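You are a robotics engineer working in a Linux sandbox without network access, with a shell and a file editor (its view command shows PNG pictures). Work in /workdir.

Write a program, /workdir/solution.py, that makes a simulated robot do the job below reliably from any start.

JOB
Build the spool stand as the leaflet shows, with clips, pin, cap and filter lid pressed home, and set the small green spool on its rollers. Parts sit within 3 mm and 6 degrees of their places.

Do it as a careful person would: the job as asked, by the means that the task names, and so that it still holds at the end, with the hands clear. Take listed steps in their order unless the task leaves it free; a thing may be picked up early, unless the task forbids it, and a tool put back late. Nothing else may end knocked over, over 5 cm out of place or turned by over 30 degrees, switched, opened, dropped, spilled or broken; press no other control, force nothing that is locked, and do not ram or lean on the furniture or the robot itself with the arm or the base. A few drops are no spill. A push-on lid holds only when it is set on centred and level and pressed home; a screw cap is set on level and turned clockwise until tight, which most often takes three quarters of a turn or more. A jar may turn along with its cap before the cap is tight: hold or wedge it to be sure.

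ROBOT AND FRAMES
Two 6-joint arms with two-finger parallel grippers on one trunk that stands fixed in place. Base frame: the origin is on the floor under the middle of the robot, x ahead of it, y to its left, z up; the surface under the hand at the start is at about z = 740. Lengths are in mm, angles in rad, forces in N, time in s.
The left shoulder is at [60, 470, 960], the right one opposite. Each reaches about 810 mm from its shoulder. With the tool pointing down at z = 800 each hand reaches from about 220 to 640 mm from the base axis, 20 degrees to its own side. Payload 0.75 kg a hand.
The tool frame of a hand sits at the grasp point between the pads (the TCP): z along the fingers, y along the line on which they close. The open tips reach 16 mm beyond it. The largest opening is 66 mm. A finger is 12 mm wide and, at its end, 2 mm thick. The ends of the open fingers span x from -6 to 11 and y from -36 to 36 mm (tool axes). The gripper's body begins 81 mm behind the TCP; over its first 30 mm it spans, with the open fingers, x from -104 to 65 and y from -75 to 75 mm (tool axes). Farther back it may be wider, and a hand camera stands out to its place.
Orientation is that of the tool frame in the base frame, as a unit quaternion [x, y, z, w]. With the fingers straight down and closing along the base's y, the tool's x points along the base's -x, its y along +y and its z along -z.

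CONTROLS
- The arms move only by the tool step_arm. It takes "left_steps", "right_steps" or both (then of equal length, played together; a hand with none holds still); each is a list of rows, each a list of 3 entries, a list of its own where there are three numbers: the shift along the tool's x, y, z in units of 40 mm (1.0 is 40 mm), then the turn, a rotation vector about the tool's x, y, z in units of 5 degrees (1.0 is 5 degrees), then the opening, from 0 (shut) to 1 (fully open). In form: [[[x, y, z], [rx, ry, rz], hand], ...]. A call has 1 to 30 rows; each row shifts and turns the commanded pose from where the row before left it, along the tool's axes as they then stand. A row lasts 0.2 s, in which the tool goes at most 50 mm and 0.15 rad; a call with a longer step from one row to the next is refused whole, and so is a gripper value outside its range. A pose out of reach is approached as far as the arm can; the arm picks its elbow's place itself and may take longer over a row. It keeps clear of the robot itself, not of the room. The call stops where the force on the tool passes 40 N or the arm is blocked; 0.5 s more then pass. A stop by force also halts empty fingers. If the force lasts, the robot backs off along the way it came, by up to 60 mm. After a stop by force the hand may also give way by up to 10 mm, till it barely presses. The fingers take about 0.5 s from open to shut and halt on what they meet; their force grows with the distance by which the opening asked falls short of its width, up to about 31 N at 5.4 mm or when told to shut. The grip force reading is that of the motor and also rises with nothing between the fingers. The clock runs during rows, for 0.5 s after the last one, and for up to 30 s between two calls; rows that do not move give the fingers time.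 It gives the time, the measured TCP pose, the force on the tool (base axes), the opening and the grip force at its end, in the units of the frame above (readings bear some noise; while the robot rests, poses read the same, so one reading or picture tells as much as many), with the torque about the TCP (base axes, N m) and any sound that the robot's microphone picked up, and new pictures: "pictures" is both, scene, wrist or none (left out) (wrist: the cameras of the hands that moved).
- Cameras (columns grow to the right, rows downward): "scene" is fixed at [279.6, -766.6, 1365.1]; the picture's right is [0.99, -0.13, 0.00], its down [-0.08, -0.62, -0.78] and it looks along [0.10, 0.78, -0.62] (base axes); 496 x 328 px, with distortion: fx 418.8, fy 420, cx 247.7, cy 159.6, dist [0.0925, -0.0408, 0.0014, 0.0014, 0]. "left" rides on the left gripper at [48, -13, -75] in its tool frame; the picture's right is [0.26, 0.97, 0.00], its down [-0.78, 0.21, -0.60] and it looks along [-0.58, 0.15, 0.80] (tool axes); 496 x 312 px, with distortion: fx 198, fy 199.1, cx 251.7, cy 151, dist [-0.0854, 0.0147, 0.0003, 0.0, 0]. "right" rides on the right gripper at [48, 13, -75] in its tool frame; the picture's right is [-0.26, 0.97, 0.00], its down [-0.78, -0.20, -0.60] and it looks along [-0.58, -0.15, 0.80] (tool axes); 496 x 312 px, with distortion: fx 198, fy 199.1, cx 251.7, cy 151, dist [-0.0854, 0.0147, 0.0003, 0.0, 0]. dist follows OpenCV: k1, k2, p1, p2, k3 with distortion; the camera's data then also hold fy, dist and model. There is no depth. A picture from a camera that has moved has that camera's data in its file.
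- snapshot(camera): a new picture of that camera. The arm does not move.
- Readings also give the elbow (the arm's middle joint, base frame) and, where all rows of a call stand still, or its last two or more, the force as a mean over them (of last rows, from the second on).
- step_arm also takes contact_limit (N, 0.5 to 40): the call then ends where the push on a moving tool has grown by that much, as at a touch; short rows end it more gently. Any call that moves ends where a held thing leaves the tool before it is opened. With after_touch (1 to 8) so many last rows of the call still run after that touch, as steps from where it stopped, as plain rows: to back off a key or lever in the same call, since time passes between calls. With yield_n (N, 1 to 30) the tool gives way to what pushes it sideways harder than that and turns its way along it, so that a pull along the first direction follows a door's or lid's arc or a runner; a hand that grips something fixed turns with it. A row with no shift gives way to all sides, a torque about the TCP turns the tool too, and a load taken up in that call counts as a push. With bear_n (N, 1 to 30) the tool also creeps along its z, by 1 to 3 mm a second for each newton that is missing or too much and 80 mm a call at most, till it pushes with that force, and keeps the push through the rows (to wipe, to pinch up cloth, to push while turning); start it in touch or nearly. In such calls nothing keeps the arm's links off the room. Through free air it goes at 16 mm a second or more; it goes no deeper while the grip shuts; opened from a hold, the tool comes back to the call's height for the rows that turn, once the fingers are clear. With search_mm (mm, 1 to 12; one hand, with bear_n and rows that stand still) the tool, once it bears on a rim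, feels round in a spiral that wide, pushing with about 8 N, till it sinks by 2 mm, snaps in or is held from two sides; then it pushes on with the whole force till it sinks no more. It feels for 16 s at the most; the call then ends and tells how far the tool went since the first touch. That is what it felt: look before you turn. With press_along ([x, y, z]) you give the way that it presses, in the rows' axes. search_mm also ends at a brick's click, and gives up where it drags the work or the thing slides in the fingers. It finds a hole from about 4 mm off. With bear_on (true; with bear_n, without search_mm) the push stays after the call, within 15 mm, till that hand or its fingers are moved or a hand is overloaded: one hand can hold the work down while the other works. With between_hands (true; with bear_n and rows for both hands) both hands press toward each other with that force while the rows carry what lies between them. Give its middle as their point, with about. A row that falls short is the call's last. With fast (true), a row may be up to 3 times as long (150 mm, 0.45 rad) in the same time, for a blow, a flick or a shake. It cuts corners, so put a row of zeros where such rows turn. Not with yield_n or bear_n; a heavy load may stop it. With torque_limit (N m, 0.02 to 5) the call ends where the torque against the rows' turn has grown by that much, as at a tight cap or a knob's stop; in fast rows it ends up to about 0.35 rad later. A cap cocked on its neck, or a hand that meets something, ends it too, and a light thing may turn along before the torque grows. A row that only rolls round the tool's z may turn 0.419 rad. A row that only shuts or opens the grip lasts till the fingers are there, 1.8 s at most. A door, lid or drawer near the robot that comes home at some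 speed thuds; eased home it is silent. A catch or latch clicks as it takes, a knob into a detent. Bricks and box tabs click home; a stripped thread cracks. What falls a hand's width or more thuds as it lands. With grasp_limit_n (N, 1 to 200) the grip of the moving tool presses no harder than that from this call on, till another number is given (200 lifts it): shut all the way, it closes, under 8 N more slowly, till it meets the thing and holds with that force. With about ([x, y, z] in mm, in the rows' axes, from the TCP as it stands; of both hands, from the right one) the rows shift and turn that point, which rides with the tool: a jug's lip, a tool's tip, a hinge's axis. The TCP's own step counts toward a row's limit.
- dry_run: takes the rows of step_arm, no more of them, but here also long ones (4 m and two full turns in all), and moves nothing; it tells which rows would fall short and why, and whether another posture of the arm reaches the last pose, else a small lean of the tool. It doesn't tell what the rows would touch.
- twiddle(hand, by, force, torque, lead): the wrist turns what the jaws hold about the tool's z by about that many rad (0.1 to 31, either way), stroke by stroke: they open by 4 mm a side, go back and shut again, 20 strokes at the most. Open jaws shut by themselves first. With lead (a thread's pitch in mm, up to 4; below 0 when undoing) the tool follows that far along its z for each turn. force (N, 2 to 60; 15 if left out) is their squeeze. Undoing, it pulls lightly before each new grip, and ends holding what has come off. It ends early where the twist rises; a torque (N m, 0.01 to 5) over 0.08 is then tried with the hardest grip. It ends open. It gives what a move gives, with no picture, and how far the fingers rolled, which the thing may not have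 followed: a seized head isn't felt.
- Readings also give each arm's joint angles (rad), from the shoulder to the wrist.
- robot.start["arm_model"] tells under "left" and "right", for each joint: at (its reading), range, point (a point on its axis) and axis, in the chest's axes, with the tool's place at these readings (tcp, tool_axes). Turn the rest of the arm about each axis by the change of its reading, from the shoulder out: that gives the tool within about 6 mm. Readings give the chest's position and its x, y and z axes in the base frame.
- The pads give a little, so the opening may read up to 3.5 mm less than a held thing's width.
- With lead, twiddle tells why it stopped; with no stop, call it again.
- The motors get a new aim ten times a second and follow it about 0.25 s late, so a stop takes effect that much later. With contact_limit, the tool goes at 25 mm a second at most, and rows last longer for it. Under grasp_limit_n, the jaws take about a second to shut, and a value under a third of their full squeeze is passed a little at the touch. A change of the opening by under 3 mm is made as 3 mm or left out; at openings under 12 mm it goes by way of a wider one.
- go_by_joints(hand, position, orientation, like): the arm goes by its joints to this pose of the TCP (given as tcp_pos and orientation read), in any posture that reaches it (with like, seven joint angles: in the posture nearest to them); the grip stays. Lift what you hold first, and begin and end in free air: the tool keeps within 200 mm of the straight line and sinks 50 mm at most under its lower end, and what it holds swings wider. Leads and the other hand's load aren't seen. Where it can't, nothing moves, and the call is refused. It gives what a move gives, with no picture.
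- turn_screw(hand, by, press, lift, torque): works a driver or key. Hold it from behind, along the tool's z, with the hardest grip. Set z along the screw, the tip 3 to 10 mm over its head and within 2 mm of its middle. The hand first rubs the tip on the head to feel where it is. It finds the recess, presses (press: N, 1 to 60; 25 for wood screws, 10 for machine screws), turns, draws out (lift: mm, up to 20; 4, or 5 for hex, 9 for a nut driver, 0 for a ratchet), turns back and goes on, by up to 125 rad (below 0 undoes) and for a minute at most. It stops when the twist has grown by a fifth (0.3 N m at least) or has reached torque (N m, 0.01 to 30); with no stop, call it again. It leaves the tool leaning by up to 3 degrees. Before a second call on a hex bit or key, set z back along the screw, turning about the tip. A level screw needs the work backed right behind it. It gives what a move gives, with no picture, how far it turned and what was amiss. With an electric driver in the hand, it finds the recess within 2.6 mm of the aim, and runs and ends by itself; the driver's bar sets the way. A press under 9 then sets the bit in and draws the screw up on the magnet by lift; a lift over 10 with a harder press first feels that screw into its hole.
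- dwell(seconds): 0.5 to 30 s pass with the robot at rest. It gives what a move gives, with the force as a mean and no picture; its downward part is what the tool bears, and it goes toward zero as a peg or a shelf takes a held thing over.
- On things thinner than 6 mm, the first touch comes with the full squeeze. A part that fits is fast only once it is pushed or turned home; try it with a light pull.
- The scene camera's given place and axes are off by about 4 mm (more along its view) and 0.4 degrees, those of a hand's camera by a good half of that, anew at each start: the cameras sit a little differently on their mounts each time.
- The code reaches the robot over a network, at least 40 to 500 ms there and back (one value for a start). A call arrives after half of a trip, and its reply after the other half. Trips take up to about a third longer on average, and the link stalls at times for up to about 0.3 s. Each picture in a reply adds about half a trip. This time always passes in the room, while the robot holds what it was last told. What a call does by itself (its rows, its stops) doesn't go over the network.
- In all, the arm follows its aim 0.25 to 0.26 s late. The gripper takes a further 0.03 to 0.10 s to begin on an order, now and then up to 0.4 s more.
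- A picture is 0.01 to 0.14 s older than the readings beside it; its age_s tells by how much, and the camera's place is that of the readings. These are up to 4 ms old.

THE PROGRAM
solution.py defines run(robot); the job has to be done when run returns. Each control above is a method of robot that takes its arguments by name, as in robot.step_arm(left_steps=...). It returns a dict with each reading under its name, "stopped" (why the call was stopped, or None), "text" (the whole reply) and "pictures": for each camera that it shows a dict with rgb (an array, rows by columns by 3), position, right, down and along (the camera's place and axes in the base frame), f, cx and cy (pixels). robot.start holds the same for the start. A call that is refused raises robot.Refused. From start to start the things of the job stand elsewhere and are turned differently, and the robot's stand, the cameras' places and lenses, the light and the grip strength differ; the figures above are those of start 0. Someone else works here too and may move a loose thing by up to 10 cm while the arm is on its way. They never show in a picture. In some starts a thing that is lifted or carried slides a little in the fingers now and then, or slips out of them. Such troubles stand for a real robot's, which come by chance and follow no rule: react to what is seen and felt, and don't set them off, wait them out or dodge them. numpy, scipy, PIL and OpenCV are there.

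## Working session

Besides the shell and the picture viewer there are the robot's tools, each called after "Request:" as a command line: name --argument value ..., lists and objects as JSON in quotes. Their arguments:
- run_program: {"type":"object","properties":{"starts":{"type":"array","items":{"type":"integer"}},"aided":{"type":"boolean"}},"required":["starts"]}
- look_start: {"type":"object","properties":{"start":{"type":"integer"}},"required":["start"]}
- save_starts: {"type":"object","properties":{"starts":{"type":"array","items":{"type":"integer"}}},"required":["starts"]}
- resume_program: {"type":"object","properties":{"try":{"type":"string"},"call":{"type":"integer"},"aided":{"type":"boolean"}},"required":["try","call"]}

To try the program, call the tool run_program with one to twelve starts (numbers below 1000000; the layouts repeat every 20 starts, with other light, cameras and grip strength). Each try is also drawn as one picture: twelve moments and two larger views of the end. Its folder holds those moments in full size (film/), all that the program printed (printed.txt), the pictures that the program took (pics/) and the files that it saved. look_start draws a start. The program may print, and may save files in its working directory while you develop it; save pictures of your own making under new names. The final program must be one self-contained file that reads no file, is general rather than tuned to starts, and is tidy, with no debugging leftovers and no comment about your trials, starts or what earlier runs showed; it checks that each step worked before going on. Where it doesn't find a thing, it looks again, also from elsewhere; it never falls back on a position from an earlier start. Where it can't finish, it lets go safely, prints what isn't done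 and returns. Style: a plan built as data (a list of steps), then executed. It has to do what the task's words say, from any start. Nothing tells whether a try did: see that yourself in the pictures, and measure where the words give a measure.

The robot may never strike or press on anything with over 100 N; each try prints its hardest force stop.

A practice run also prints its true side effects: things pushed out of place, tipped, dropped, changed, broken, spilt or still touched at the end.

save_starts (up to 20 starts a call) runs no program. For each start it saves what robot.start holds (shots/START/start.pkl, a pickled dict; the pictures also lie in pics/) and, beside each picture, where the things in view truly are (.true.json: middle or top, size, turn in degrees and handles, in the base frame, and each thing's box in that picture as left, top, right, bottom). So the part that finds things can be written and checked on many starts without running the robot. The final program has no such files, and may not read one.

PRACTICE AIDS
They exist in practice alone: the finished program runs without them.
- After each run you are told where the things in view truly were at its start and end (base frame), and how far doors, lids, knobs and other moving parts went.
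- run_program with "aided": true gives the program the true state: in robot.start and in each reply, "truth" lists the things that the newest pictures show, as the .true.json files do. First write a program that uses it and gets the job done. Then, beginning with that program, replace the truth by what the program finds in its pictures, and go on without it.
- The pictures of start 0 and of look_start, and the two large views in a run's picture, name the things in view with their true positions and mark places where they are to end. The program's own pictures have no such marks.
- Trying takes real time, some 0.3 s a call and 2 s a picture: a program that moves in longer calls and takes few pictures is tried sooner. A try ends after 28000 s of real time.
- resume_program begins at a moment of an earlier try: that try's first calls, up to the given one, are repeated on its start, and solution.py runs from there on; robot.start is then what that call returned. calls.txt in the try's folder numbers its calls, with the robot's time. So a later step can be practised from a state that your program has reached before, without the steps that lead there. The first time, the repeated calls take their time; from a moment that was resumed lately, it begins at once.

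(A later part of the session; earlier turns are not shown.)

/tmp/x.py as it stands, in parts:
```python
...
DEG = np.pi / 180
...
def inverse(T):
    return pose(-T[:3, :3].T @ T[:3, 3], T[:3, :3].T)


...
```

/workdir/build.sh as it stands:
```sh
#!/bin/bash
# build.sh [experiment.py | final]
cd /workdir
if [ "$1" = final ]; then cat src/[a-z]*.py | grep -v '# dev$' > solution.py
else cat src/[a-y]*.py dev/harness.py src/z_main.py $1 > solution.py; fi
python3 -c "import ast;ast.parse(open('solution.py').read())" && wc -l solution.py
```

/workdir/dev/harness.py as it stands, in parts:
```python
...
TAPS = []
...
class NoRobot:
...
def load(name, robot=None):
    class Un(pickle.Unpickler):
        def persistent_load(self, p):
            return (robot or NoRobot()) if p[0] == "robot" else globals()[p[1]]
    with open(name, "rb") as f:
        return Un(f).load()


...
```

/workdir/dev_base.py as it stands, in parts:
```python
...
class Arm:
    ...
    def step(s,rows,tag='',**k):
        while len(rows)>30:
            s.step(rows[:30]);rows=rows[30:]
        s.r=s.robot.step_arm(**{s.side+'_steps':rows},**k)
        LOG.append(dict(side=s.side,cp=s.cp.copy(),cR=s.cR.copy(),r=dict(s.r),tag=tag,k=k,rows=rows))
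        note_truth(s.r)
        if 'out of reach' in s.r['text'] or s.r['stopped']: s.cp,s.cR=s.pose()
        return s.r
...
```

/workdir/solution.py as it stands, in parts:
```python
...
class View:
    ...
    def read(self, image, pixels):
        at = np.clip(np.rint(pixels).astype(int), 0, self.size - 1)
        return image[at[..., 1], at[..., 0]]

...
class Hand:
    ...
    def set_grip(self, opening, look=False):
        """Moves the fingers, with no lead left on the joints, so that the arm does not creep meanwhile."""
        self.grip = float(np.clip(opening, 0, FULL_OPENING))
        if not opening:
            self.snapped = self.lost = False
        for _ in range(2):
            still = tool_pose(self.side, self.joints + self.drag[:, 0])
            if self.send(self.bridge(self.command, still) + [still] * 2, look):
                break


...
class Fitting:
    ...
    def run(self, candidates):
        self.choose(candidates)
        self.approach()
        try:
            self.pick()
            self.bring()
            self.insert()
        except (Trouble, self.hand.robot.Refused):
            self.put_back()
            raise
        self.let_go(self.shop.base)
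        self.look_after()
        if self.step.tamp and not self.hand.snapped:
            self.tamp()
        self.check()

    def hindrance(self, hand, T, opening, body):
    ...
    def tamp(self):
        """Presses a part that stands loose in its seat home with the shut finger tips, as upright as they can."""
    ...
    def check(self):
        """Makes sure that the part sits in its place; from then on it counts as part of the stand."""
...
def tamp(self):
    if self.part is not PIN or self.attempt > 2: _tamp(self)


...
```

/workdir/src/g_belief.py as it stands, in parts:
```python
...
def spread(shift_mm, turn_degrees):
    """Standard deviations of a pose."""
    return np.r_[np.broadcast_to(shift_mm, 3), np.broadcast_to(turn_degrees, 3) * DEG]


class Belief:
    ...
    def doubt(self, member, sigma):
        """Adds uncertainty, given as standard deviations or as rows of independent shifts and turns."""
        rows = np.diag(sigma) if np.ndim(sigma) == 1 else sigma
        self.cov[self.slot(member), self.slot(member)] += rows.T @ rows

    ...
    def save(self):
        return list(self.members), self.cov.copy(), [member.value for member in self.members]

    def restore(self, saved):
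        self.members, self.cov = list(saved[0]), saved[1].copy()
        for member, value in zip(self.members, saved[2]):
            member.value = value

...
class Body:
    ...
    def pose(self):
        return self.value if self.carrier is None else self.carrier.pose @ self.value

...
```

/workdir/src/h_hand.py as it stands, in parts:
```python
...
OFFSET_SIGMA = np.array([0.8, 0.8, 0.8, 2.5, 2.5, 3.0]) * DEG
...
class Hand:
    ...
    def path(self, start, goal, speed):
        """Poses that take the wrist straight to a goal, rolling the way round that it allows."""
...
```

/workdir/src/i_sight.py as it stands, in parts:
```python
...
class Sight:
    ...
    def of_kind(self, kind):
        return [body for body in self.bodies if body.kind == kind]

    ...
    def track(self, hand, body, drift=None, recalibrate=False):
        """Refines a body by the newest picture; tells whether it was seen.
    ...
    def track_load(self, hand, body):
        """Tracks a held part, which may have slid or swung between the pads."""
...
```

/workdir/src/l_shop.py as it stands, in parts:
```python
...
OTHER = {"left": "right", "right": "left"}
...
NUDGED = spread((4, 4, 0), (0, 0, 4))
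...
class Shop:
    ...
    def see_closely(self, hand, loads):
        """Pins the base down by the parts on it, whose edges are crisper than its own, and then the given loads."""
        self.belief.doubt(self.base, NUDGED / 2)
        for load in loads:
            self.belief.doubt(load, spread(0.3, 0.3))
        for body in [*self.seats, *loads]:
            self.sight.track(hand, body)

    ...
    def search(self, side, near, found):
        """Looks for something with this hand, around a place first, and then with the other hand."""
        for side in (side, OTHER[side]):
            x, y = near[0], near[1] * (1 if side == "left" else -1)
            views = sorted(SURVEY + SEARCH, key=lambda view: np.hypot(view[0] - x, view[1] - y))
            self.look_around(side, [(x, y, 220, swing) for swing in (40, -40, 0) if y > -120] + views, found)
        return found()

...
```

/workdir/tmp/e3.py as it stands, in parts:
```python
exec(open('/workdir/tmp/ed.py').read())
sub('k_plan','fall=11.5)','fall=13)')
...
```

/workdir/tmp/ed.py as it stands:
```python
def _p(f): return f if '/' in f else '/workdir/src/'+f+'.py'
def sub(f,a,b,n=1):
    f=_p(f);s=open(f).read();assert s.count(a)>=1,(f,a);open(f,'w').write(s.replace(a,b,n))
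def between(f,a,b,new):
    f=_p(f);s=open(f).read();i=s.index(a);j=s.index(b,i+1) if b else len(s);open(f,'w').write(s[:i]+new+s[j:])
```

```bash
cd /workdir && python3 - <<'E'
exec(open('/workdir/tmp/ed.py').read())
sub('m_fit','''        if self.step.tamp and not self.hand.snapped:
            self.tamp()
        self.check()
''','''        for _ in range(2):
            if self.step.tamp and not self.hand.snapped:
                self.tamp()
        self.check()
''')
E
./build.sh final && python3 tmp/lint.py; awk 'length>120' solution.py; cp solution.py old/final_087.py; rm -rf old/src_087; cp -r src old/src_087; cat tmp/measure.py
```

```text
2248 solution.py
dev? 923     def snapshot(self):
import sys,numpy as np
P={'ch':([(-47.5,y) for y in(34,-34)],772),'ro':([(-47.5+x,0) for x in(38,-38)],780.5),'cl':([(-47.5+x,y) for x in(38,-38) for y in(34,-34)],798),
'po':([(51.5,0)],763),'li':([(51.5,0)],782),'pu':([(100.5,0)],767),'ca':([(100.5,0)],783.3),'sp':([(-47.5,0)],851.5)}
for l in sys.stdin:
    if not l.strip(): continue
    n,*items=[x.split() for x in l.split(';')]
    bx,by,ba=map(float,n[1:]);a=np.radians(ba);out=[]
    for k,*v in items:
        v=list(map(float,v));d=np.array(v[:2])-(bx,by);p=np.array([d[0]*np.cos(a)+d[1]*np.sin(a),-d[0]*np.sin(a)+d[1]*np.cos(a)])
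        e=min(np.linalg.norm(np.r_[p-q,v[2]-P[k][1]]) for q in P[k][0]);t=abs((v[3]-ba+90)%180-90) if len(v)>3 else 0
        out.append((e,t,k))
    w=max(out);print(n[0],len(out),'in view; worst %.1f mm (%s), worst turn %.0f deg;'%(w[0],w[2],max(o[1] for o in out)),'spool %.1f'%[o[0] for o in out if o[2]=='sp'][0])
```

Request:
run_program --starts '[632,633,634,635,636,637,638,639,640,641,642,643]'

```text
start 632: the program ran to its end; ended at 642 s after 315 calls; force stops 0; side effects: none; picture: runs/087_start632/film.png
truly, at the start (base frame, mm): spool stand base middle [341.0, -16.0, 750.0], turned -98.0 degrees; side cheek middle [348.0, 395.0, 770.0], turned -103.0 degrees; spool roller middle [347.0, 304.0, 758.0], turned -103.0 degrees; side cheek middle [406.0, 382.0, 770.0], turned -103.0 degrees; spool roller middle [335.0, 251.0, 758.0], turned -103.0 degrees; filter pot middle [424.0, -245.0, 761.0], turned -105.0 degrees; filter wad middle [406.0, -312.0, 759.0], turned -105.0 degrees; guide pulley middle [478.0, -332.0, 751.0], turned -105.0 degrees; small green spool middle [477.0, 311.0, 814.0], turned -103.0 degrees; axle clip middle [353.0, -220.0, 756.0], turned -105.0 degrees; axle clip middle [339.0, -273.0, 756.0], turned -105.0 degrees; axle clip middle [324.0, -327.0, 756.0], turned -105.0 degrees; axle clip middle [310.0, -380.0, 756.0], turned -105.0 degrees; filter lid middle [387.0, -385.0, 752.0], turned -105.0 degrees; pulley pin middle [497.0, -264.0, 764.0], turned -105.0 degrees; pin cap middle [459.0, -404.0, 751.0], turned -105.0 degrees
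truly, at the end (base frame, mm): spool stand base middle [371.0, -26.0, 750.0], turned -44.0 degrees; side cheek middle [313.0, -17.0, 772.0], turned -44.0 degrees; side cheek middle [361.0, 32.0, 772.0], turned 136.0 degrees; spool roller middle [365.0, -19.0, 780.0], turned 136.0 degrees; filter pot middle [409.0, -61.0, 763.0], turned -89.0 degrees; guide pulley middle [444.0, -95.0, 767.0], turned -126.0 degrees; small green spool middle [338.0, 9.0, 851.0], turned -44.0 degrees; axle clip middle [333.0, 59.0, 798.0], turned 136.0 degrees; axle clip middle [286.0, 9.0, 798.0], turned -44.0 degrees; axle clip middle [340.0, -43.0, 798.0], turned -45.0 degrees; filter lid middle [409.0, -61.0, 782.0], turned -57.0 degrees; pin cap middle [444.0, -95.0, 783.0], turned -73.0 degrees; spool stand fittings tray middle [409.0, -325.0, 748.0], turned -105.0 degrees; spool stand parts tray middle [419.0, 324.0, 746.0], turned -103.0 degrees
The spool stand is built and the spool is on its rollers.

start 633: the program ran to its end; ended at 768 s after 345 calls; force stops 0; side effects: none; picture: runs/087_start633/film.png
truly, at the start (base frame, mm): spool stand base middle [405.0, -4.0, 750.0], turned -166.0 degrees; side cheek middle [320.0, 395.0, 770.0], turned -94.0 degrees; spool roller middle [333.0, 305.0, 758.0], turned -94.0 degrees; side cheek middle [380.0, 391.0, 770.0], turned -94.0 degrees; spool roller middle [329.0, 250.0, 758.0], turned -94.0 degrees; filter pot middle [420.0, -166.0, 761.0], turned -94.0 degrees; filter wad middle [415.0, -236.0, 759.0], turned -94.0 degrees; guide pulley middle [490.0, -242.0, 751.0], turned -94.0 degrees; small green spool middle [460.0, 331.0, 814.0], turned -94.0 degrees; axle clip middle [346.0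, -156.0, 756.0], turned -94.0 degrees; axle clip middle [342.0, -211.0, 756.0], turned -94.0 degrees; axle clip middle [338.0, -266.0, 756.0], turned -94.0 degrees; axle clip middle [334.0, -320.0, 756.0], turned -94.0 degrees; filter lid middle [409.0, -311.0, 752.0], turned -94.0 degrees; pulley pin middle [495.0, -172.0, 764.0], turned -94.0 degrees; pin cap middle [484.0, -317.0, 751.0], turned -94.0 degrees
truly, at the end (base frame, mm): spool stand base middle [379.0, -17.0, 750.0], turned -29.0 degrees; side cheek middle [321.0, -24.0, 772.0], turned -29.0 degrees; side cheek middle [354.0, 36.0, 772.0], turned 151.0 degrees; filter pot middle [424.0, -42.0, 763.0], turned -80.0 degrees; guide pulley middle [466.0, -67.0, 767.0], turned -104.0 degrees; small green spool middle [338.0, 7.0, 851.0], turned -29.0 degrees; axle clip middle [387.0, 17.0, 798.0], turned -30.0 degrees; axle clip middle [321.0, 55.0, 798.0], turned 150.0 degrees; axle clip middle [354.0, -42.0, 798.0], turned 150.0 degrees; axle clip middle [288.0, -5.0, 798.0], turned -30.0 degrees; filter lid middle [424.0, -42.0, 782.0], turned -62.0 degrees; pin cap middle [466.0, -67.0, 783.0], turned -74.0 degrees; spool stand parts tray middle [401.0, 334.0, 746.0], turned -94.0 degrees; spool stand fittings tray middle [417.0, -249.0, 748.0], turned -93.0 degrees
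The spool stand is built and the spool is on its rollers.

start 634: the program ran to its end; ended at 756 s after 352 calls; force stops 0; side effects: none; picture: runs/087_start634/film.png
truly, at the start (base frame, mm): spool stand base middle [344.0, 90.0, 750.0], turned 96.0 degrees; side cheek middle [329.0, 452.0, 770.0], turned -89.0 degrees; spool roller middle [351.0, 364.0, 758.0], turned -89.0 degrees; side cheek middle [389.0, 454.0, 770.0], turned -89.0 degrees; spool roller middle [352.0, 309.0, 758.0], turned -89.0 degrees; filter pot middle [400.0, -157.0, 761.0], turned -87.0 degrees; filter wad middle [404.0, -227.0, 759.0], turned -87.0 degrees; guide pulley middle [479.0, -222.0, 751.0], turned -87.0 degrees; small green spool middle [475.0, 402.0, 814.0], turned -89.0 degrees; axle clip middle [325.0, -156.0, 756.0], turned -87.0 degrees; axle clip middle [328.0, -211.0, 756.0], turned -87.0 degrees; axle clip middle [332.0, -266.0, 756.0], turned -87.0 degrees; axle clip middle [335.0, -321.0, 756.0], turned -87.0 degrees; filter lid middle [409.0, -302.0, 752.0], turned -87.0 degrees; pulley pin middle [475.0, -152.0, 764.0], turned -87.0 degrees; pin cap middle [484.0, -297.0, 751.0], turned -87.0 degrees
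truly, at the end (base frame, mm): spool stand base middle [373.0, -36.0, 750.0], turned -9.0 degrees; side cheek middle [321.0, -62.0, 772.0], turned 171.0 degrees; spool roller middle [288.0, -22.0, 780.0], turned -9.0 degrees; side cheek middle [332.0, 5.0, 772.0], turned 171.0 degrees; spool roller middle [364.0, -34.0, 780.0], turned 171.0 degrees; filter pot middle [425.0, -44.0, 763.0], turned -72.0 degrees; guide pulley middle [473.0, -53.0, 767.0], turned 48.0 degrees; small green spool middle [326.0, -29.0, 851.0], turned -9.0 degrees; axle clip middle [369.0, -1.0, 798.0], turned 170.0 degrees; axle clip middle [294.0, 11.0, 798.0], turned 170.0 degrees; axle clip middle [358.0, -68.0, 798.0], turned 170.0 degrees; axle clip middle [283.0, -56.0, 798.0], turned 170.0 degrees; filter lid middle [425.0, -44.0, 782.0], turned -57.0 degrees; pin cap middle [472.0, -53.0, 783.0], turned -65.0 degrees; spool stand parts tray middle [416.0, 399.0, 746.0], turned -89.0 degrees; spool stand fittings tray middle [407.0, -237.0, 748.0], turned -86.0 degrees
The spool stand is built and the spool is on its rollers.

start 635: the program ran to its end; ended at 635 s after 302 calls; force stops 0; side effects: none; picture: runs/087_start635/film.png
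truly, at the start (base frame, mm): spool stand base middle [466.0, 52.0, 750.0], turned -74.0 degrees; side cheek middle [360.0, 396.0, 770.0], turned -95.0 degrees; spool roller middle [373.0, 305.0, 758.0], turned -95.0 degrees; side cheek middle [420.0, 391.0, 770.0], turned -95.0 degrees; spool roller middle [368.0, 251.0, 758.0], turned -95.0 degrees; filter pot middle [479.0, -203.0, 761.0], turned -106.0 degrees; filter wad middle [459.0, -270.0, 759.0], turned -106.0 degrees; guide pulley middle [531.0, -291.0, 751.0], turned -106.0 degrees; small green spool middle [500.0, 330.0, 814.0], turned -95.0 degrees; axle clip middle [408.0, -177.0, 756.0], turned -106.0 degrees; axle clip middle [393.0, -230.0, 756.0], turned -106.0 degrees; axle clip middle [378.0, -283.0, 756.0], turned -106.0 degrees; axle clip middle [362.0, -336.0, 756.0], turned -106.0 degrees; filter lid middle [439.0, -342.0, 752.0], turned -106.0 degrees; pulley pin middle [551.0, -223.0, 764.0], turned -106.0 degrees; pin cap middle [511.0, -363.0, 751.0], turned -106.0 degrees
truly, at the end (base frame, mm): spool stand base middle [414.0, -20.0, 750.0], turned -43.0 degrees; side cheek middle [356.0, -13.0, 772.0], turned -42.0 degrees; spool roller middle [351.0, 38.0, 780.0], turned -43.0 degrees; side cheek middle [402.0, 37.0, 772.0], turned 137.0 degrees; spool roller middle [408.0, -14.0, 780.0], turned 138.0 degrees; filter pot middle [452.0, -54.0, 763.0], turned -113.0 degrees; guide pulley middle [488.0, -87.0, 767.0], turned 126.0 degrees; small green spool middle [381.0, 14.0, 851.0], turned -43.0 degrees; axle clip middle [328.0, 13.0, 798.0], turned -43.0 degrees; axle clip middle [384.0, -38.0, 798.0], turned -43.0 degrees; axle clip middle [374.0, 63.0, 798.0], turned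 -42.0 degrees; filter lid middle [452.0, -54.0, 782.0], turned -99.0 degrees; pin cap middle [488.0, -87.0, 783.0], turned -82.0 degrees; spool stand parts tray middle [440.0, 334.0, 746.0], turned -95.0 degrees; spool stand fittings tray middle [461.0, -283.0, 748.0], turned -106.0 degrees
The spool stand is built and the spool is on its rollers.

start 636: the program ran to its end; ended at 790 s after 380 calls; force stops 0; side effects: none; picture: runs/087_start636/film.png
truly, at the start (base frame, mm): spool stand base middle [484.0, 33.0, 750.0], turned 47.0 degrees; side cheek middle [364.0, 355.0, 770.0], turned -73.0 degrees; spool roller middle [409.0, 276.0, 758.0], turned -73.0 degrees; side cheek middle [422.0, 372.0, 770.0], turned -73.0 degrees; spool roller middle [424.0, 223.0, 758.0], turned -73.0 degrees; filter pot middle [455.0, -168.0, 761.0], turned -88.0 degrees; filter wad middle [458.0, -238.0, 759.0], turned -88.0 degrees; guide pulley middle [533.0, -235.0, 751.0], turned -88.0 degrees; small green spool middle [518.0, 345.0, 814.0], turned -73.0 degrees; axle clip middle [380.0, -166.0, 756.0], turned -88.0 degrees; axle clip middle [382.0, -221.0, 756.0], turned -88.0 degrees; axle clip middle [385.0, -276.0, 756.0], turned -88.0 degrees; axle clip middle [387.0, -331.0, 756.0], turned -88.0 degrees; filter lid middle [461.0, -313.0, 752.0], turned -88.0 degrees; pulley pin middle [530.0, -165.0, 764.0], turned -88.0 degrees; pin cap middle [536.0, -310.0, 751.0], turned -88.0 degrees
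truly, at the end (base frame, mm): spool stand base middle [415.0, -15.0, 750.0], turned -24.0 degrees; side cheek middle [357.0, -27.0, 772.0], turned -24.0 degrees; spool roller middle [336.0, 20.0, 780.0], turned -24.0 degrees; side cheek middle [384.0, 35.0, 772.0], turned 156.0 degrees; spool roller middle [406.0, -11.0, 780.0], turned 156.0 degrees; filter pot middle [462.0, -36.0, 763.0], turned -50.0 degrees; guide pulley middle [507.0, -56.0, 767.0], turned -111.0 degrees; small green spool middle [371.0, 4.0, 851.0], turned -24.0 degrees; axle clip middle [350.0, 50.0, 798.0], turned -25.0 degrees; axle clip middle [392.0, -42.0, 798.0], turned 156.0 degrees; axle clip middle [322.0, -12.0, 798.0], turned 156.0 degrees; axle clip middle [419.0, 20.0, 798.0], turned -24.0 degrees; filter lid middle [462.0, -36.0, 782.0], turned -50.0 degrees; pin cap middle [507.0, -56.0, 783.0], turned -72.0 degrees; spool stand parts tray middle [461.0, 328.0, 746.0], turned -74.0 degrees; spool stand fittings tray middle [463.0, -249.0, 748.0], turned -87.0 degrees
cheek in its slot, attempt 1: the part stands proud of its place
roller in its notches, attempt 1: the part is not in the fingers
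clip over an axle, attempt 1: the part is not as it was
The spool stand is built and the spool is on its rollers.

start 637: the program ran to its end; ended at 701 s after 310 calls; force stops 0; side effects: none; picture: runs/087_start637/film.png
truly, at the start (base frame, mm): spool stand base middle [396.0, 18.0, 750.0], turned -140.0 degrees; side cheek middle [321.0, 359.0, 770.0], turned -80.0 degrees; spool roller middle [356.0, 274.0, 758.0], turned -80.0 degrees; side cheek middle [381.0, 369.0, 770.0], turned -80.0 degrees; spool roller middle [366.0, 220.0, 758.0], turned -80.0 degrees; filter pot middle [425.0, -254.0, 761.0], turned -102.0 degrees; filter wad middle [409.0, -322.0, 759.0], turned -102.0 degrees; guide pulley middle [483.0, -338.0, 751.0], turned -102.0 degrees; small green spool middle [473.0, 331.0, 814.0], turned -80.0 degrees; axle clip middle [352.0, -233.0, 756.0], turned -102.0 degrees; axle clip middle [341.0, -286.0, 756.0], turned -102.0 degrees; axle clip middle [329.0, -340.0, 756.0], turned -102.0 degrees; axle clip middle [317.0, -394.0, 756.0], turned -102.0 degrees; filter lid middle [393.0, -395.0, 752.0], turned -102.0 degrees; pulley pin middle [498.0, -270.0, 764.0], turned -102.0 degrees; pin cap middle [466.0, -412.0, 751.0], turned -102.0 degrees
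truly, at the end (base frame, mm): spool stand base middle [313.0, -47.0, 750.0], turned -100.0 degrees; side cheek middle [355.0, -6.0, 772.0], turned -100.0 degrees; side cheek middle [288.0, 6.0, 772.0], turned 80.0 degrees; spool roller middle [316.0, -38.0, 780.0], turned -100.0 degrees; guide pulley middle [295.0, -146.0, 767.0], turned -61.0 degrees; small green spool middle [321.0, 0.0, 851.0], turned -100.0 degrees; axle clip middle [362.0, 31.0, 798.0], turned -100.0 degrees; axle clip middle [295.0, 43.0, 798.0], turned -101.0 degrees; axle clip middle [282.0, -32.0, 798.0], turned -101.0 degrees; filter lid middle [304.0, -97.0, 782.0], turned -53.0 degrees; pin cap middle [295.0, -146.0, 783.0], turned -38.0 degrees; spool stand fittings tray middle [408.0, -334.0, 748.0], turned -103.0 degrees; spool stand parts tray middle [414.0, 319.0, 746.0], turned -80.0 degrees
The spool stand is built and the spool is on its rollers.

start 638: the program ran to its end; ended at 704 s after 335 calls; force stops 0; side effects: none; picture: runs/087_start638/film.png
truly, at the start (base frame, mm): spool stand base middle [429.0, -9.0, 750.0], turned -52.0 degrees; side cheek middle [363.0, 339.0, 770.0], turned -85.0 degrees; spool roller middle [391.0, 252.0, 758.0], turned -85.0 degrees; side cheek middle [423.0, 345.0, 770.0], turned -85.0 degrees; spool roller middle [396.0, 198.0, 758.0], turned -85.0 degrees; filter pot middle [475.0, -221.0, 761.0], turned -88.0 degrees; filter wad middle [477.0, -291.0, 759.0], turned -88.0 degrees; guide pulley middle [552.0, -288.0, 751.0], turned -88.0 degrees; small green spool middle [512.0, 299.0, 814.0], turned -85.0 degrees; axle clip middle [399.0, -219.0, 756.0], turned -88.0 degrees; axle clip middle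 [401.0, -274.0, 756.0], turned -88.0 degrees; axle clip middle [403.0, -329.0, 756.0], turned -88.0 degrees; axle clip middle [405.0, -384.0, 756.0], turned -88.0 degrees; filter lid middle [480.0, -366.0, 752.0], turned -88.0 degrees; pulley pin middle [549.0, -218.0, 764.0], turned -88.0 degrees; pin cap middle [555.0, -363.0, 751.0], turned -88.0 degrees
truly, at the end (base frame, mm): spool stand base middle [429.0, -19.0, 750.0], turned -39.0 degrees; side cheek middle [370.0, -14.0, 772.0], turned -39.0 degrees; side cheek middle [413.0, 38.0, 772.0], turned -39.0 degrees; spool roller middle [421.0, -13.0, 780.0], turned 141.0 degrees; filter pot middle [468.0, -51.0, 763.0], turned -87.0 degrees; guide pulley middle [506.0, -82.0, 767.0], turned 131.0 degrees; small green spool middle [392.0, 12.0, 851.0], turned -39.0 degrees; axle clip middle [341.0, 10.0, 798.0], turned -40.0 degrees; axle clip middle [399.0, -38.0, 798.0], turned -40.0 degrees; axle clip middle [384.0, 62.0, 798.0], turned -40.0 degrees; axle clip middle [443.0, 14.0, 798.0], turned -39.0 degrees; filter lid middle [468.0, -51.0, 782.0], turned -54.0 degrees; pin cap middle [506.0, -82.0, 783.0], turned -114.0 degrees; spool stand parts tray middle [453.0, 293.0, 746.0], turned -85.0 degrees; spool stand fittings tray middle [480.0, -304.0, 748.0], turned -87.0 degrees
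clip over an axle, attempt 1: the part is not as it was
The spool stand is built and the spool is on its rollers.

start 639: the program ran to its end; ended at 689 s after 326 calls; force stops 0; side effects: none; picture: runs/087_start639/film.png
truly, at the start (base frame, mm): spool stand base middle [333.0, 90.0, 750.0], turned 81.0 degrees; side cheek middle [310.0, 447.0, 770.0], turned -90.0 degrees; spool roller middle [329.0, 358.0, 758.0], turned -90.0 degrees; side cheek middle [370.0, 447.0, 770.0], turned -90.0 degrees; spool roller middle [329.0, 303.0, 758.0], turned -90.0 degrees; filter pot middle [432.0, -132.0, 761.0], turned -92.0 degrees; filter wad middle [429.0, -202.0, 759.0], turned -92.0 degrees; guide pulley middle [504.0, -206.0, 751.0], turned -92.0 degrees; small green spool middle [455.0, 392.0, 814.0], turned -90.0 degrees; axle clip middle [357.0, -124.0, 756.0], turned -92.0 degrees; axle clip middle [355.0, -179.0, 756.0], turned -92.0 degrees; axle clip middle [352.0, -234.0, 756.0], turned -92.0 degrees; axle clip middle [350.0, -289.0, 756.0], turned -92.0 degrees; filter lid middle [426.0, -277.0, 752.0], turned -92.0 degrees; pulley pin middle [507.0, -136.0, 764.0], turned -92.0 degrees; pin cap middle [501.0, -281.0, 751.0], turned -92.0 degrees
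truly, at the end (base frame, mm): spool stand base middle [370.0, 9.0, 750.0], turned -25.0 degrees; side cheek middle [313.0, -2.0, 772.0], turned -25.0 degrees; side cheek middle [342.0, 60.0, 772.0], turned 155.0 degrees; filter pot middle [417.0, -13.0, 763.0], turned -82.0 degrees; guide pulley middle [461.0, -34.0, 767.0], turned -97.0 degrees; small green spool middle [328.0, 30.0, 851.0], turned -25.0 degrees; axle clip middle [278.0, 14.0, 798.0], turned 155.0 degrees; axle clip middle [307.0, 76.0, 798.0], turned -25.0 degrees; axle clip middle [376.0, 44.0, 798.0], turned -25.0 degrees; filter lid middle [417.0, -13.0, 782.0], turned -76.0 degrees; pin cap middle [461.0, -34.0, 783.0], turned -73.0 degrees; spool stand parts tray middle [396.0, 391.0, 746.0], turned -91.0 degrees; spool stand fittings tray middle [431.0, -215.0, 748.0], turned -92.0 degrees; spool stand leaflet middle [666.0, 232.0, 873.0], turned -90.0 degrees
The spool stand is built and the spool is on its rollers.

start 640: the program ran to its end; ended at 805 s after 401 calls; force stops 0; side effects: none; picture: runs/087_start640/film.png
truly, at the start (base frame, mm): spool stand base middle [432.0, 56.0, 750.0], turned 91.0 degrees; side cheek middle [369.0, 394.0, 770.0], turned -84.0 degrees; spool roller middle [399.0, 308.0, 758.0], turned -84.0 degrees; side cheek middle [429.0, 400.0, 770.0], turned -84.0 degrees; spool roller middle [405.0, 253.0, 758.0], turned -84.0 degrees; filter pot middle [434.0, -185.0, 761.0], turned -75.0 degrees; filter wad middle [452.0, -253.0, 759.0], turned -75.0 degrees; guide pulley middle [524.0, -234.0, 751.0], turned -75.0 degrees; small green spool middle [519.0, 357.0, 814.0], turned -84.0 degrees; axle clip middle [360.0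, -199.0, 756.0], turned -75.0 degrees; axle clip middle [374.0, -252.0, 756.0], turned -75.0 degrees; axle clip middle [388.0, -305.0, 756.0], turned -75.0 degrees; axle clip middle [402.0, -358.0, 756.0], turned -75.0 degrees; filter lid middle [471.0, -325.0, 752.0], turned -75.0 degrees; pulley pin middle [507.0, -166.0, 764.0], turned -75.0 degrees; pin cap middle [543.0, -306.0, 751.0], turned -75.0 degrees
truly, at the end (base frame, mm): spool stand base middle [418.0, -17.0, 750.0], turned -19.0 degrees; side cheek middle [363.0, -33.0, 772.0], turned -19.0 degrees; spool roller middle [410.0, -14.0, 780.0], turned 161.0 degrees; filter pot middle [468.0, -33.0, 763.0], turned -78.0 degrees; guide pulley middle [513.0, -50.0, 767.0], turned -70.0 degrees; small green spool middle [374.0, 0.0, 851.0], turned -19.0 degrees; axle clip middle [349.0, 44.0, 798.0], turned -19.0 degrees; axle clip middle [399.0, -46.0, 798.0], turned 160.0 degrees; axle clip middle [327.0, -20.0, 798.0], turned 161.0 degrees; filter lid middle [468.0, -33.0, 782.0], turned -51.0 degrees; pin cap middle [513.0, -50.0, 783.0], turned -54.0 degrees; spool stand parts tray middle [459.0, 349.0, 746.0], turned -84.0 degrees; spool stand fittings tray middle [455.0, -263.0, 748.0], turned -75.0 degrees
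roller in its notches, attempt 1: the part is not in the fingers
The spool stand is built and the spool is on its rollers.

start 641: the program ran to its end; ended at 771 s after 335 calls; force stops 0; side effects: none; picture: runs/087_start641/film.png
truly, at the start (base frame, mm): spool stand base middle [476.0, 100.0, 750.0], turned -74.0 degrees; side cheek middle [331.0, 474.0, 770.0], turned -85.0 degrees; spool roller middle [359.0, 387.0, 758.0], turned -85.0 degrees; side cheek middle [391.0, 479.0, 770.0], turned -85.0 degrees; spool roller middle [364.0, 332.0, 758.0], turned -85.0 degrees; filter pot middle [389.0, -148.0, 761.0], turned -75.0 degrees; filter wad middle [407.0, -215.0, 759.0], turned -75.0 degrees; guide pulley middle [480.0, -195.0, 751.0], turned -75.0 degrees; small green spool middle [481.0, 434.0, 814.0], turned -85.0 degrees; axle clip middle [315.0, -163.0, 756.0], turned -75.0 degrees; axle clip middle [330.0, -216.0, 756.0], turned -75.0 degrees; axle clip middle [344.0, -269.0, 756.0], turned -75.0 degrees; axle clip middle [359.0, -322.0, 756.0], turned -75.0 degrees; filter lid middle [427.0, -287.0, 752.0], turned -75.0 degrees; pulley pin middle [461.0, -128.0, 764.0], turned -75.0 degrees; pin cap middle [500.0, -267.0, 751.0], turned -75.0 degrees
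truly, at the end (base frame, mm): spool stand base middle [372.0, -10.0, 750.0], turned -4.0 degrees; side cheek middle [323.0, -41.0, 772.0], turned 176.0 degrees; side cheek middle [327.0, 27.0, 772.0], turned 176.0 degrees; spool roller middle [363.0, -10.0, 780.0], turned 177.0 degrees; filter pot middle [423.0, -14.0, 763.0], turned -71.0 degrees; guide pulley middle [472.0, -17.0, 767.0], turned 96.0 degrees; small green spool middle [325.0, -7.0, 851.0], turned -4.0 degrees; axle clip middle [365.0, 24.0, 798.0], turned -4.0 degrees; axle clip middle [289.0, 29.0, 798.0], turned 176.0 degrees; axle clip middle [361.0, -44.0, 798.0], turned 176.0 degrees; axle clip middle [285.0, -39.0, 798.0], turned 176.0 degrees; filter lid middle [423.0, -14.0, 782.0], turned -59.0 degrees; pin cap middle [473.0, -17.0, 783.0], turned -50.0 degrees; spool stand parts tray middle [421.0, 427.0, 746.0], turned -85.0 degrees; spool stand fittings tray middle [412.0, -226.0, 748.0], turned -75.0 degrees
wad in the pot, attempt 1: the part is not as it was
The spool stand is built and the spool is on its rollers.

start 642: the program ran to its end; ended at 783 s after 328 calls; force stops 0; side effects: none; picture: runs/087_start642/film.png
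truly, at the start (base frame, mm): spool stand base middle [427.0, 53.0, 750.0], turned 108.0 degrees; side cheek middle [290.0, 416.0, 770.0], turned -85.0 degrees; spool roller middle [317.0, 329.0, 758.0], turned -85.0 degrees; side cheek middle [350.0, 421.0, 770.0], turned -85.0 degrees; spool roller middle [322.0, 274.0, 758.0], turned -85.0 degrees; filter pot middle [350.0, -186.0, 761.0], turned -94.0 degrees; filter wad middle [345.0, -256.0, 759.0], turned -94.0 degrees; guide pulley middle [420.0, -261.0, 751.0], turned -94.0 degrees; small green spool middle [439.0, 375.0, 814.0], turned -85.0 degrees; axle clip middle [275.0, -177.0, 756.0], turned -94.0 degrees; axle clip middle [272.0, -231.0, 756.0], turned -94.0 degrees; axle clip middle [268.0, -286.0, 756.0], turned -94.0 degrees; axle clip middle [265.0, -341.0, 756.0], turned -94.0 degrees; filter lid middle [341.0, -331.0, 752.0], turned -94.0 degrees; pulley pin middle [425.0, -191.0, 764.0], turned -94.0 degrees; pin cap middle [415.0, -336.0, 751.0], turned -94.0 degrees
truly, at the end (base frame, mm): spool stand base middle [352.0, -10.0, 750.0], turned -16.0 degrees; side cheek middle [297.0, -30.0, 772.0], turned -16.0 degrees; spool roller middle [270.0, 15.0, 780.0], turned -16.0 degrees; spool roller middle [344.0, -7.0, 780.0], turned 164.0 degrees; filter pot middle [401.0, -25.0, 763.0], turned -90.0 degrees; guide pulley middle [448.0, -39.0, 767.0], turned 54.0 degrees; small green spool middle [307.0, 5.0, 851.0], turned -16.0 degrees; axle clip middle [280.0, 46.0, 798.0], turned 163.0 degrees; axle clip middle [333.0, -41.0, 798.0], turned 163.0 degrees; axle clip middle [260.0, -19.0, 798.0], turned 162.0 degrees; filter lid middle [401.0, -25.0, 782.0], turned -83.0 degrees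; pin cap middle [448.0, -39.0, 783.0], turned -71.0 degrees; spool stand parts tray middle [379.0, 369.0, 746.0], turned -86.0 degrees; spool stand fittings tray middle [350.0, -267.0, 748.0], turned -94.0 degrees
roller in its notches, attempt 1: the part is not as it was
The spool stand is built and the spool is on its rollers.

start 643: the program ran to its end; ended at 758 s after 318 calls; force stops 0; side effects: none; picture: runs/087_start643/film.png
truly, at the start (base frame, mm): spool stand base middle [486.0, 37.0, 750.0], turned 67.0 degrees; side cheek middle [345.0, 430.0, 770.0], turned -87.0 degrees; spool roller middle [369.0, 342.0, 758.0], turned -87.0 degrees; side cheek middle [405.0, 433.0, 770.0], turned -87.0 degrees; spool roller middle [372.0, 287.0, 758.0], turned -87.0 degrees; filter pot middle [432.0, -185.0, 761.0], turned -80.0 degrees; filter wad middle [444.0, -254.0, 759.0], turned -80.0 degrees; guide pulley middle [518.0, -242.0, 751.0], turned -80.0 degrees; small green spool middle [492.0, 383.0, 814.0], turned -87.0 degrees; axle clip middle [357.0, -193.0, 756.0], turned -80.0 degrees; axle clip middle [366.0, -247.0, 756.0], turned -80.0 degrees; axle clip middle [375.0, -301.0, 756.0], turned -80.0 degrees; axle clip middle [385.0, -356.0, 756.0], turned -80.0 degrees; filter lid middle [456.0, -328.0, 752.0], turned -80.0 degrees; pulley pin middle [506.0, -173.0, 764.0], turned -80.0 degrees; pin cap middle [530.0, -316.0, 751.0], turned -80.0 degrees
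truly, at the end (base frame, mm): spool stand base middle [426.0, -25.0, 750.0], turned -23.0 degrees; side cheek middle [369.0, -38.0, 772.0], turned -23.0 degrees; spool roller middle [417.0, -22.0, 780.0], turned 157.0 degrees; filter pot middle [473.0, -45.0, 763.0], turned -81.0 degrees; guide pulley middle [518.0, -64.0, 767.0], turned 56.0 degrees; small green spool middle [382.0, -6.0, 851.0], turned -23.0 degrees; axle clip middle [360.0, 40.0, 798.0], turned -23.0 degrees; axle clip middle [404.0, -52.0, 798.0], turned 157.0 degrees; axle clip middle [334.0, -23.0, 798.0], turned 157.0 degrees; filter lid middle [473.0, -45.0, 782.0], turned -56.0 degrees; pin cap middle [518.0, -64.0, 783.0], turned -65.0 degrees; spool stand parts tray middle [433.0, 381.0, 746.0], turned -88.0 degrees; spool stand fittings tray middle [449.0, -265.0, 748.0], turned -80.0 degrees
filter pot in its hole, attempt 1: the part is not as it was
The spool stand is built and the spool is on its rollers.
```

```bash
cd /workdir && python3 tmp/measure.py <<'E'
632 371 -26 -44;ch 313 -17 772 -44;ch 361 32 772 136;ro 365 -19 780 136;po 409 -61 763;pu 444 -95 767;sp 338 9 851 -44;cl 333 59 798 136;cl 286 9 798 -44;cl 340 -43 798 -45;li 409 -61 782;ca 444 -95 783
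633 379 -17 -29;ch 321 -24 772 -29;ch 354 36 772 151;po 424 -42 763;pu 466 -67 767;sp 338 7 851 -29;cl 387 17 798 -30;cl 321 55 798 150;cl 354 -42 798 150;cl 288 -5 798 -30;li 424 -42 782;ca 466 -67 783
634 373 -36 -9;ch 321 -62 772 171;ro 288 -22 780 -9;ch 332 5 772 171;ro 364 -34 780 171;po 425 -44 763;pu 473 -53 767;sp 326 -29 851 -9;cl 369 -1 798 170;cl 294 11 798 170;cl 358 -68 798 170;cl 283 -56 798 170;li 425 -44 782;ca 472 -53 783
635 414 -20 -43;ch 356 -13 772 -42;ro 351 38 780 -43;ch 402 37 772 137;ro 408 -14 780 138;po 452 -54 763;pu 488 -87 767;sp 381 14 851 -43;cl 328 13 798 -43;cl 384 -38 798 -43;cl 374 63 798 -42;li 452 -54 782;ca 488 -87 783
636 415 -15 -24;ch 357 -27 772 -24;ro 336 20 780 -24;ch 384 35 772 156;ro 406 -11 780 156;po 462 -36 763;pu 507 -56 767;sp 371 4 851 -24;cl 350 50 798 -25;cl 392 -42 798 156;cl 322 -12 798 156;cl 419 20 798 -24;li 462 -36 782;ca 507 -56 783
637 313 -47 -100;ch 355 -6 772 -100;ch 288 6 772 80;ro 316 -38 780 -100;pu 295 -146 767;sp 321 0 851 -100;cl 362 31 798 -100;cl 295 43 798 -101;cl 282 -32 798 -101;li 304 -97 782;ca 295 -146 783
638 429 -19 -39;ch 370 -14 772 -39;ch 413 38 772 -39;ro 421 -13 780 141;po 468 -51 763;pu 506 -82 767;sp 392 12 851 -39;cl 341 10 798 -40;cl 399 -38 798 -40;cl 384 62 798 -40;cl 443 14 798 -39;li 468 -51 782;ca 506 -82 783
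639 370 9 -25;ch 313 -2 772 -25;ch 342 60 772 155;po 417 -13 763;pu 461 -34 767;sp 328 30 851 -25;cl 278 14 798 155;cl 307 76 798 -25;cl 376 44 798 -25;li 417 -13 782;ca 461 -34 783
640 418 -17 -19;ch 363 -33 772 -19;ro 410 -14 780 161;po 468 -33 763;pu 513 -50 767;sp 374 0 851 -19;cl 349 44 798 -19;cl 399 -46 798 160;cl 327 -20 798 161;li 468 -33 782;ca 513 -50 783
641 372 -10 -4;ch 323 -41 772 176;ch 327 27 772 176;ro 363 -10 780 177;po 423 -14 763;pu 472 -17 767;sp 325 -7 851 -4;cl 365 24 798 -4;cl 289 29 798 176;cl 361 -44 798 176;cl 285 -39 798 176;li 423 -14 782;ca 473 -17 783
642 352 -10 -16;ch 297 -30 772 -16;ro 270 15 780 -16;ro 344 -7 780 164;po 401 -25 763;pu 448 -39 767;sp 307 5 851 -16;cl 280 46 798 163;cl 333 -41 798 163;cl 260 -19 798 162;li 401 -25 782;ca 448 -39 783
643 426 -25 -23;ch 369 -38 772 -23;ro 417 -22 780 157;po 473 -45 763;pu 518 -64 767;sp 382 -6 851 -23;cl 360 40 798 -23;cl 404 -52 798 157;cl 334 -23 798 157;li 473 -45 782;ca 518 -64 783
E
```

```text
632 11 in view; worst 2.4 mm (sp), worst turn 1 deg; spool 2.4
633 11 in view; worst 1.6 mm (ca), worst turn 1 deg; spool 1.2
634 13 in view; worst 1.5 mm (pu), worst turn 1 deg; spool 0.7
635 12 in view; worst 2.4 mm (sp), worst turn 1 deg; spool 2.4
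636 13 in view; worst 1.5 mm (ch), worst turn 1 deg; spool 0.8
637 10 in view; worst 1.5 mm (ro), worst turn 1 deg; spool 0.6
638 12 in view; worst 1.9 mm (cl), worst turn 1 deg; spool 1.2
639 10 in view; worst 1.5 mm (sp), worst turn 0 deg; spool 1.5
640 10 in view; worst 1.9 mm (sp), worst turn 1 deg; spool 1.9
641 12 in view; worst 1.2 mm (cl), worst turn 1 deg; spool 0.7
642 11 in view; worst 2.1 mm (sp), worst turn 2 deg; spool 2.1
643 10 in view; worst 0.9 mm (ro), worst turn 0 deg; spool 0.7
```

View /workdir/runs/087_start636/film.png

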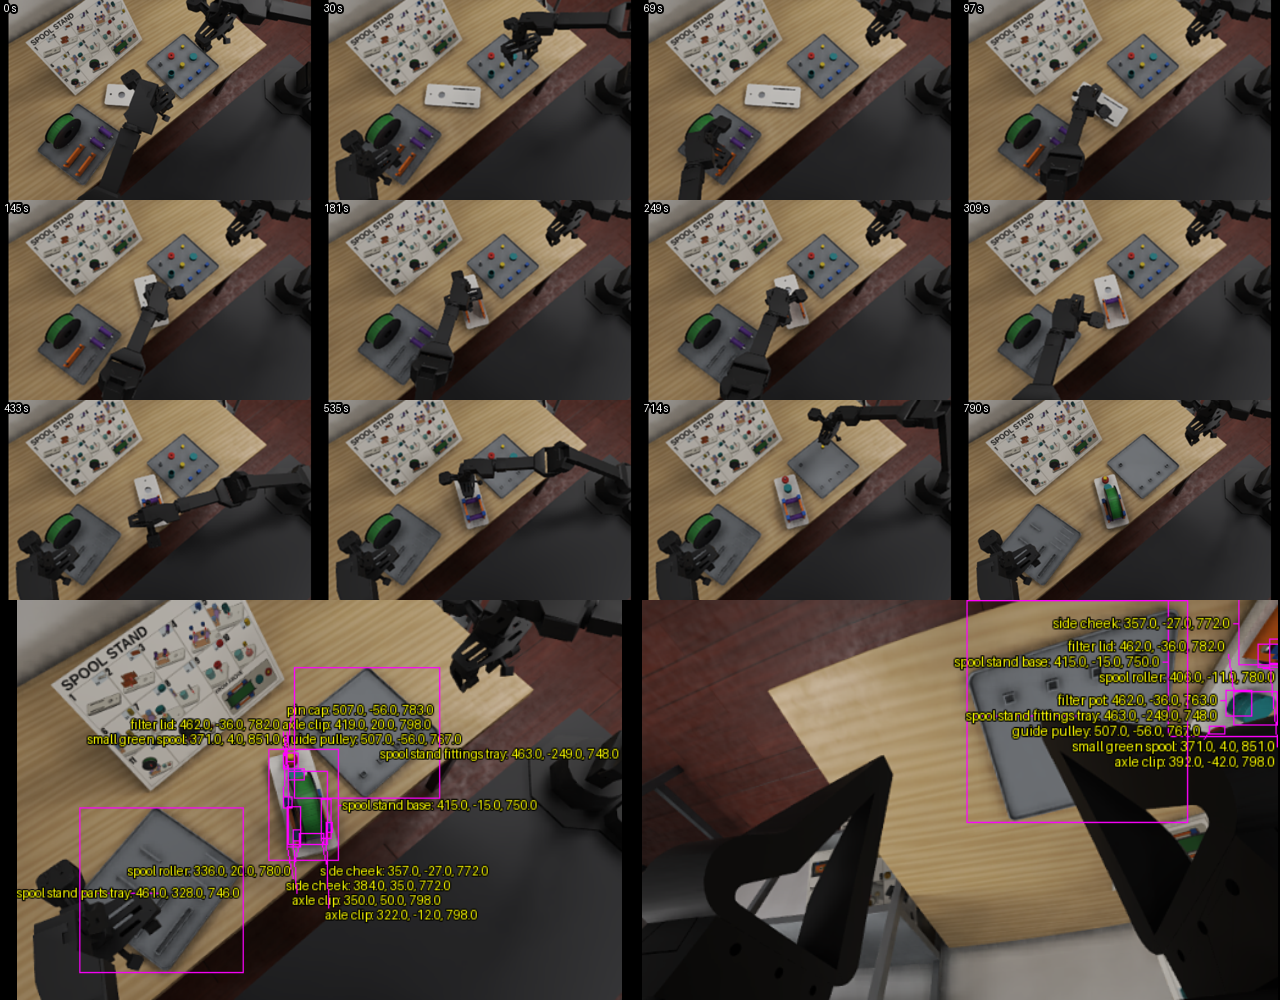

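```bash
cd /workdir && cat > tmp/sp4.py <<'E'
import sys,glob,pickle,os,re
os.environ['OMP_NUM_THREADS']=os.environ['OPENBLAS_NUM_THREADS']='1'
exec(''.join(open(f).read() for f in sorted(glob.glob('/workdir/src/[a-y]*.py'))+['/workdir/dev/harness.py','/workdir/src/z_main.py']))
cv2.setNumThreads(1)
def truth(r):
    t=r['truth']; t=t if isinstance(t,list) else t.get('things',t)
    try: b=[x for x in t if x['name']=='spool stand base'][0]; s=[x for x in t if x['name']=='small green spool'][0]
    except IndexError: return np.nan
    a=np.radians(b['yaw']); return np.array([-np.sin(a),np.cos(a)])@(np.array(s['centre'])-b['centre'])[:2]
def job(f):
    d=os.path.dirname(f); c=int(os.path.basename(f)[1:5])
    by={it[0]:it[3] for it in pickle.load(open(d+'/replies.pkl','rb'))[1:]}
    shop=load(f);TAPS[:]=[NoRobot()];hand=shop.hands[shop.working];other=shop.hands[OTHER[hand.side]]
    sp=shop.sight.of_kind('spool')[0]
    rel=lambda:(inverse(shop.base.pose)@sp.pose)
    y0=rel()[1,3]
    shop.see_closely(other,[])
    y1=rel()[1,3]
    shop.belief.doubt(sp,spread(.3,.3)); ok=shop.sight.track(other,sp); y2=rel()[1,3]
    shop.belief.doubt(sp,spread(3,2)); ok2=shop.sight.track(other,sp); y3=rel()[1,3]; roll=np.arcsin(rel()[2,1]*np.sign(rel()[1,1]))/DEG
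    cam=(inverse(shop.base.pose)@other.camera.pose)[:3,3]
    L=open(d+'/printed.txt').read().splitlines()
    i=[k for k,l in enumerate(L) if l.split()[:2]==[str(c),'watch']][0]
    j=[k for k in range(i,len(L)) if ' left ' in L[k] and '==' not in L[k]][0]
    tr=[x for x in L[:j] if ' try ' in x][-1]; g=[float(v) for v in re.search(r'\[(.*?)\|',tr).group(1).split()]
    bel=shop.base.pose[:2,1]@g[:2]; cl=int(L[j].split()[0])
    t=truth(by[c]); te=truth(by[cl])
    return d[-12:],np.array([t-y0,t-y1,t-y2,t-y3,roll,te-bel,cam[0],cam[1],shop.sight.worth])
from multiprocessing import Pool
fs=sorted(glob.glob('/workdir/runs/084*/v*_watch.pkl'))
out=Pool(2).map(job,fs)
print('true-est: base only, parts, load, free load; roll; true-believed at release; camera x y; worth')
for n,v in out: print(n,v)
A=np.array([v for _,v in out]);print(np.nanmean(A,0),np.nanstd(A,0))
E
python3 tmp/sp4.py
```

```text
true-est: base only, parts, load, free load; roll; true-believed at release; camera x y; worth
084_start605 [   2.8    2.9    0.9    1.3    1.     2.4  119.  -212.6    1. ]
084_start605 [   0.3    0.6   -0.2    0.2    0.7    1.2  118.9 -215.5    1. ]
084_start605 [   1.8    1.8    0.3    0.4    0.7    1.8  117.3 -215.4    1. ]
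084_start609 [   1.7    1.8    0.     0.3    0.8    0.7  173.3 -151.6    0.9]
084_start609 [  -0.4   -0.4   -0.1    0.9   -1.3   -0.5 -242.5  171.4    0.8]
084_start609 [  -0.8   -1.    -0.1    0.7   -1.7    0.5 -240.1  165.5    0.9]
084_start612 [  1.2   2.9  -0.5   0.2   1.   -0.7 201.8 -97.5   0.9]
084_start612 [ -0.7   0.2  -1.2  -0.5   0.4   0.3 205.6 -95.3   0.9]
084_start612 [ -1.2  -0.4  -0.7  -0.2  -0.3   0.9 201.2 -94.8   0.9]
084_start613 [   1.2    1.9    0.4    0.6    0.7    0.   183.8 -141.5    0.9]
084_start613 [   1.6    2.     0.6    0.9    0.5    0.8  182.4 -139.8    0.9]
084_start613 [   1.4    1.7    0.7    0.6    0.7    1.6  183.9 -139.6    0.9]
084_start614 [   2.1    2.5    0.6    1.2    1.1    1.4  160.8 -175.7    1. ]
084_start614 [   1.5    1.2   -0.8   -0.4    1.1    0.9  153.9 -171.8    0.9]
084_start614 [   0.7    0.8   -0.7   -0.3    1.     0.9  157.5 -171.6    0.9]
084_start615 [   2.9    4.4    1.5    1.6    0.6    1.5  187.2 -126.     0.9]
084_start615 [   1.2    2.7    0.5    0.9    1.     2.   187.5 -121.5    1. ]
084_start615 [   2.4    4.2    0.4    0.8    0.8    2.3  191.2 -126.     1. ]
084_start617 [ -1.7  -1.5  -0.8  -0.5  -0.3  -1.8 210.1 -54.6   1. ]
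084_start617 [  -0.1   -0.3   -0.4    0.     0.4    0.2 -309.4  -49.5    0.9]
084_start617 [   0.1    0.1   -0.5   -0.3    0.4    0.5 -309.5  -46.9    1. ]
[   0.9    1.3   -0.     0.4    0.4    0.8   87.3 -105.3    0.9] [  1.3   1.6   0.7   0.6   0.7   1.  178.5 101.4   0. ]
```

```bash
cd /workdir && cat > tmp/sp5.py <<'E'
exec(open('/workdir/tmp/sp4.py').read().split('def job')[0])
V=[(0,0.3,0.3),(0.15,0.3,0.3),(0.3,0.3,0.3),(0.6,0.3,0.3),(0.3,0.1,0.1),(0,1,1)]
def job(f):
    d=os.path.dirname(f); c=int(os.path.basename(f)[1:5])
    by={it[0]:it[3] for it in pickle.load(open(d+'/replies.pkl','rb'))[1:]}
    shop=load(f);TAPS[:]=[NoRobot()];hand=shop.hands[shop.working];other=shop.hands[OTHER[hand.side]]
    sp=shop.sight.of_kind('spool')[0]
    def bottom():
        s=hand.slack.value; hand.slack.value=s*0.5
        T=inverse(shop.base.pose)@sp.pose; hand.slack.value=s
        return T[1,3]+60*T[2,1]*np.sign(T[1,1])
    L=open(d+'/printed.txt').read().splitlines()
    i=[k for k,l in enumerate(L) if l.split()[:2]==[str(c),'watch']][0]
    j=[k for k in range(i,len(L)) if ' left ' in L[k] and '==' not in L[k]][0]
    tr=[x for x in L[:j] if ' try ' in x][-1]; g=[float(v) for v in re.search(r'\[(.*?)\|',tr).group(1).split()]
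    bel=shop.base.pose[:2,1]@g[:2]; e=truth(by[int(L[j].split()[0])])-bel
    est=float(re.search(r'\[(.*?)\|',L[j]).group(1).split()[1])-bel
    saved=shop.belief.save();out=[]
    for k,a,b in V:
        shop.belief.doubt(hand.offsets,OFFSET_SIGMA*k)
        shop.belief.doubt(shop.base,NUDGED/2); shop.belief.doubt(sp,spread(a,b))
        for body in [*shop.seats,sp]: shop.sight.track(other,body)
        shop.belief.doubt(sp, spread((0.1, 0.03, 0.05), (0.1, 0.3, 0.1))); shop.sight.track_load(hand,sp)
        out.append(bottom()); shop.belief.restore(saved)
    return (e+est)/2-(np.array(out)-out[0])
from multiprocessing import Pool
fs=[f for f in sorted(glob.glob('/workdir/runs/084*/v*_watch.pkl')) if '612/v0349' not in f]
A=np.array(Pool(2).map(job,fs))
np.set_printoptions(precision=2)
for v,m,s in zip(V,A.mean(0),A.std(0)): print(v,'mean %.2f sd %.2f'%(m,s))
print(A.T[[0,2]])
E
time python3 tmp/sp5.py
```

```text
(0, 0.3, 0.3) mean 0.61 sd 0.89
(0.15, 0.3, 0.3) mean 0.59 sd 0.81
(0.3, 0.3, 0.3) mean 0.71 sd 0.81
(0.6, 0.3, 0.3) mean 0.82 sd 0.83
(0.3, 0.1, 0.1) mean 0.72 sd 0.81
(0, 1, 1) mean 0.67 sd 0.96
[[ 2.3   0.69  1.6   0.49 -0.52  0.42 -0.2   0.47 -0.26  0.37  1.1   0.82  0.53  0.72  0.88  1.76  1.88 -1.8   0.25  0.7 ]
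 [ 1.96  0.5   1.26  0.09  0.96  1.59  0.05  0.72 -0.48  0.25  0.58  0.73  0.4   0.64  0.49  1.92  2.32 -1.24  0.73  0.75]]
real	2m43.602s
user	4m54.261s
sys	0m0.749s
```

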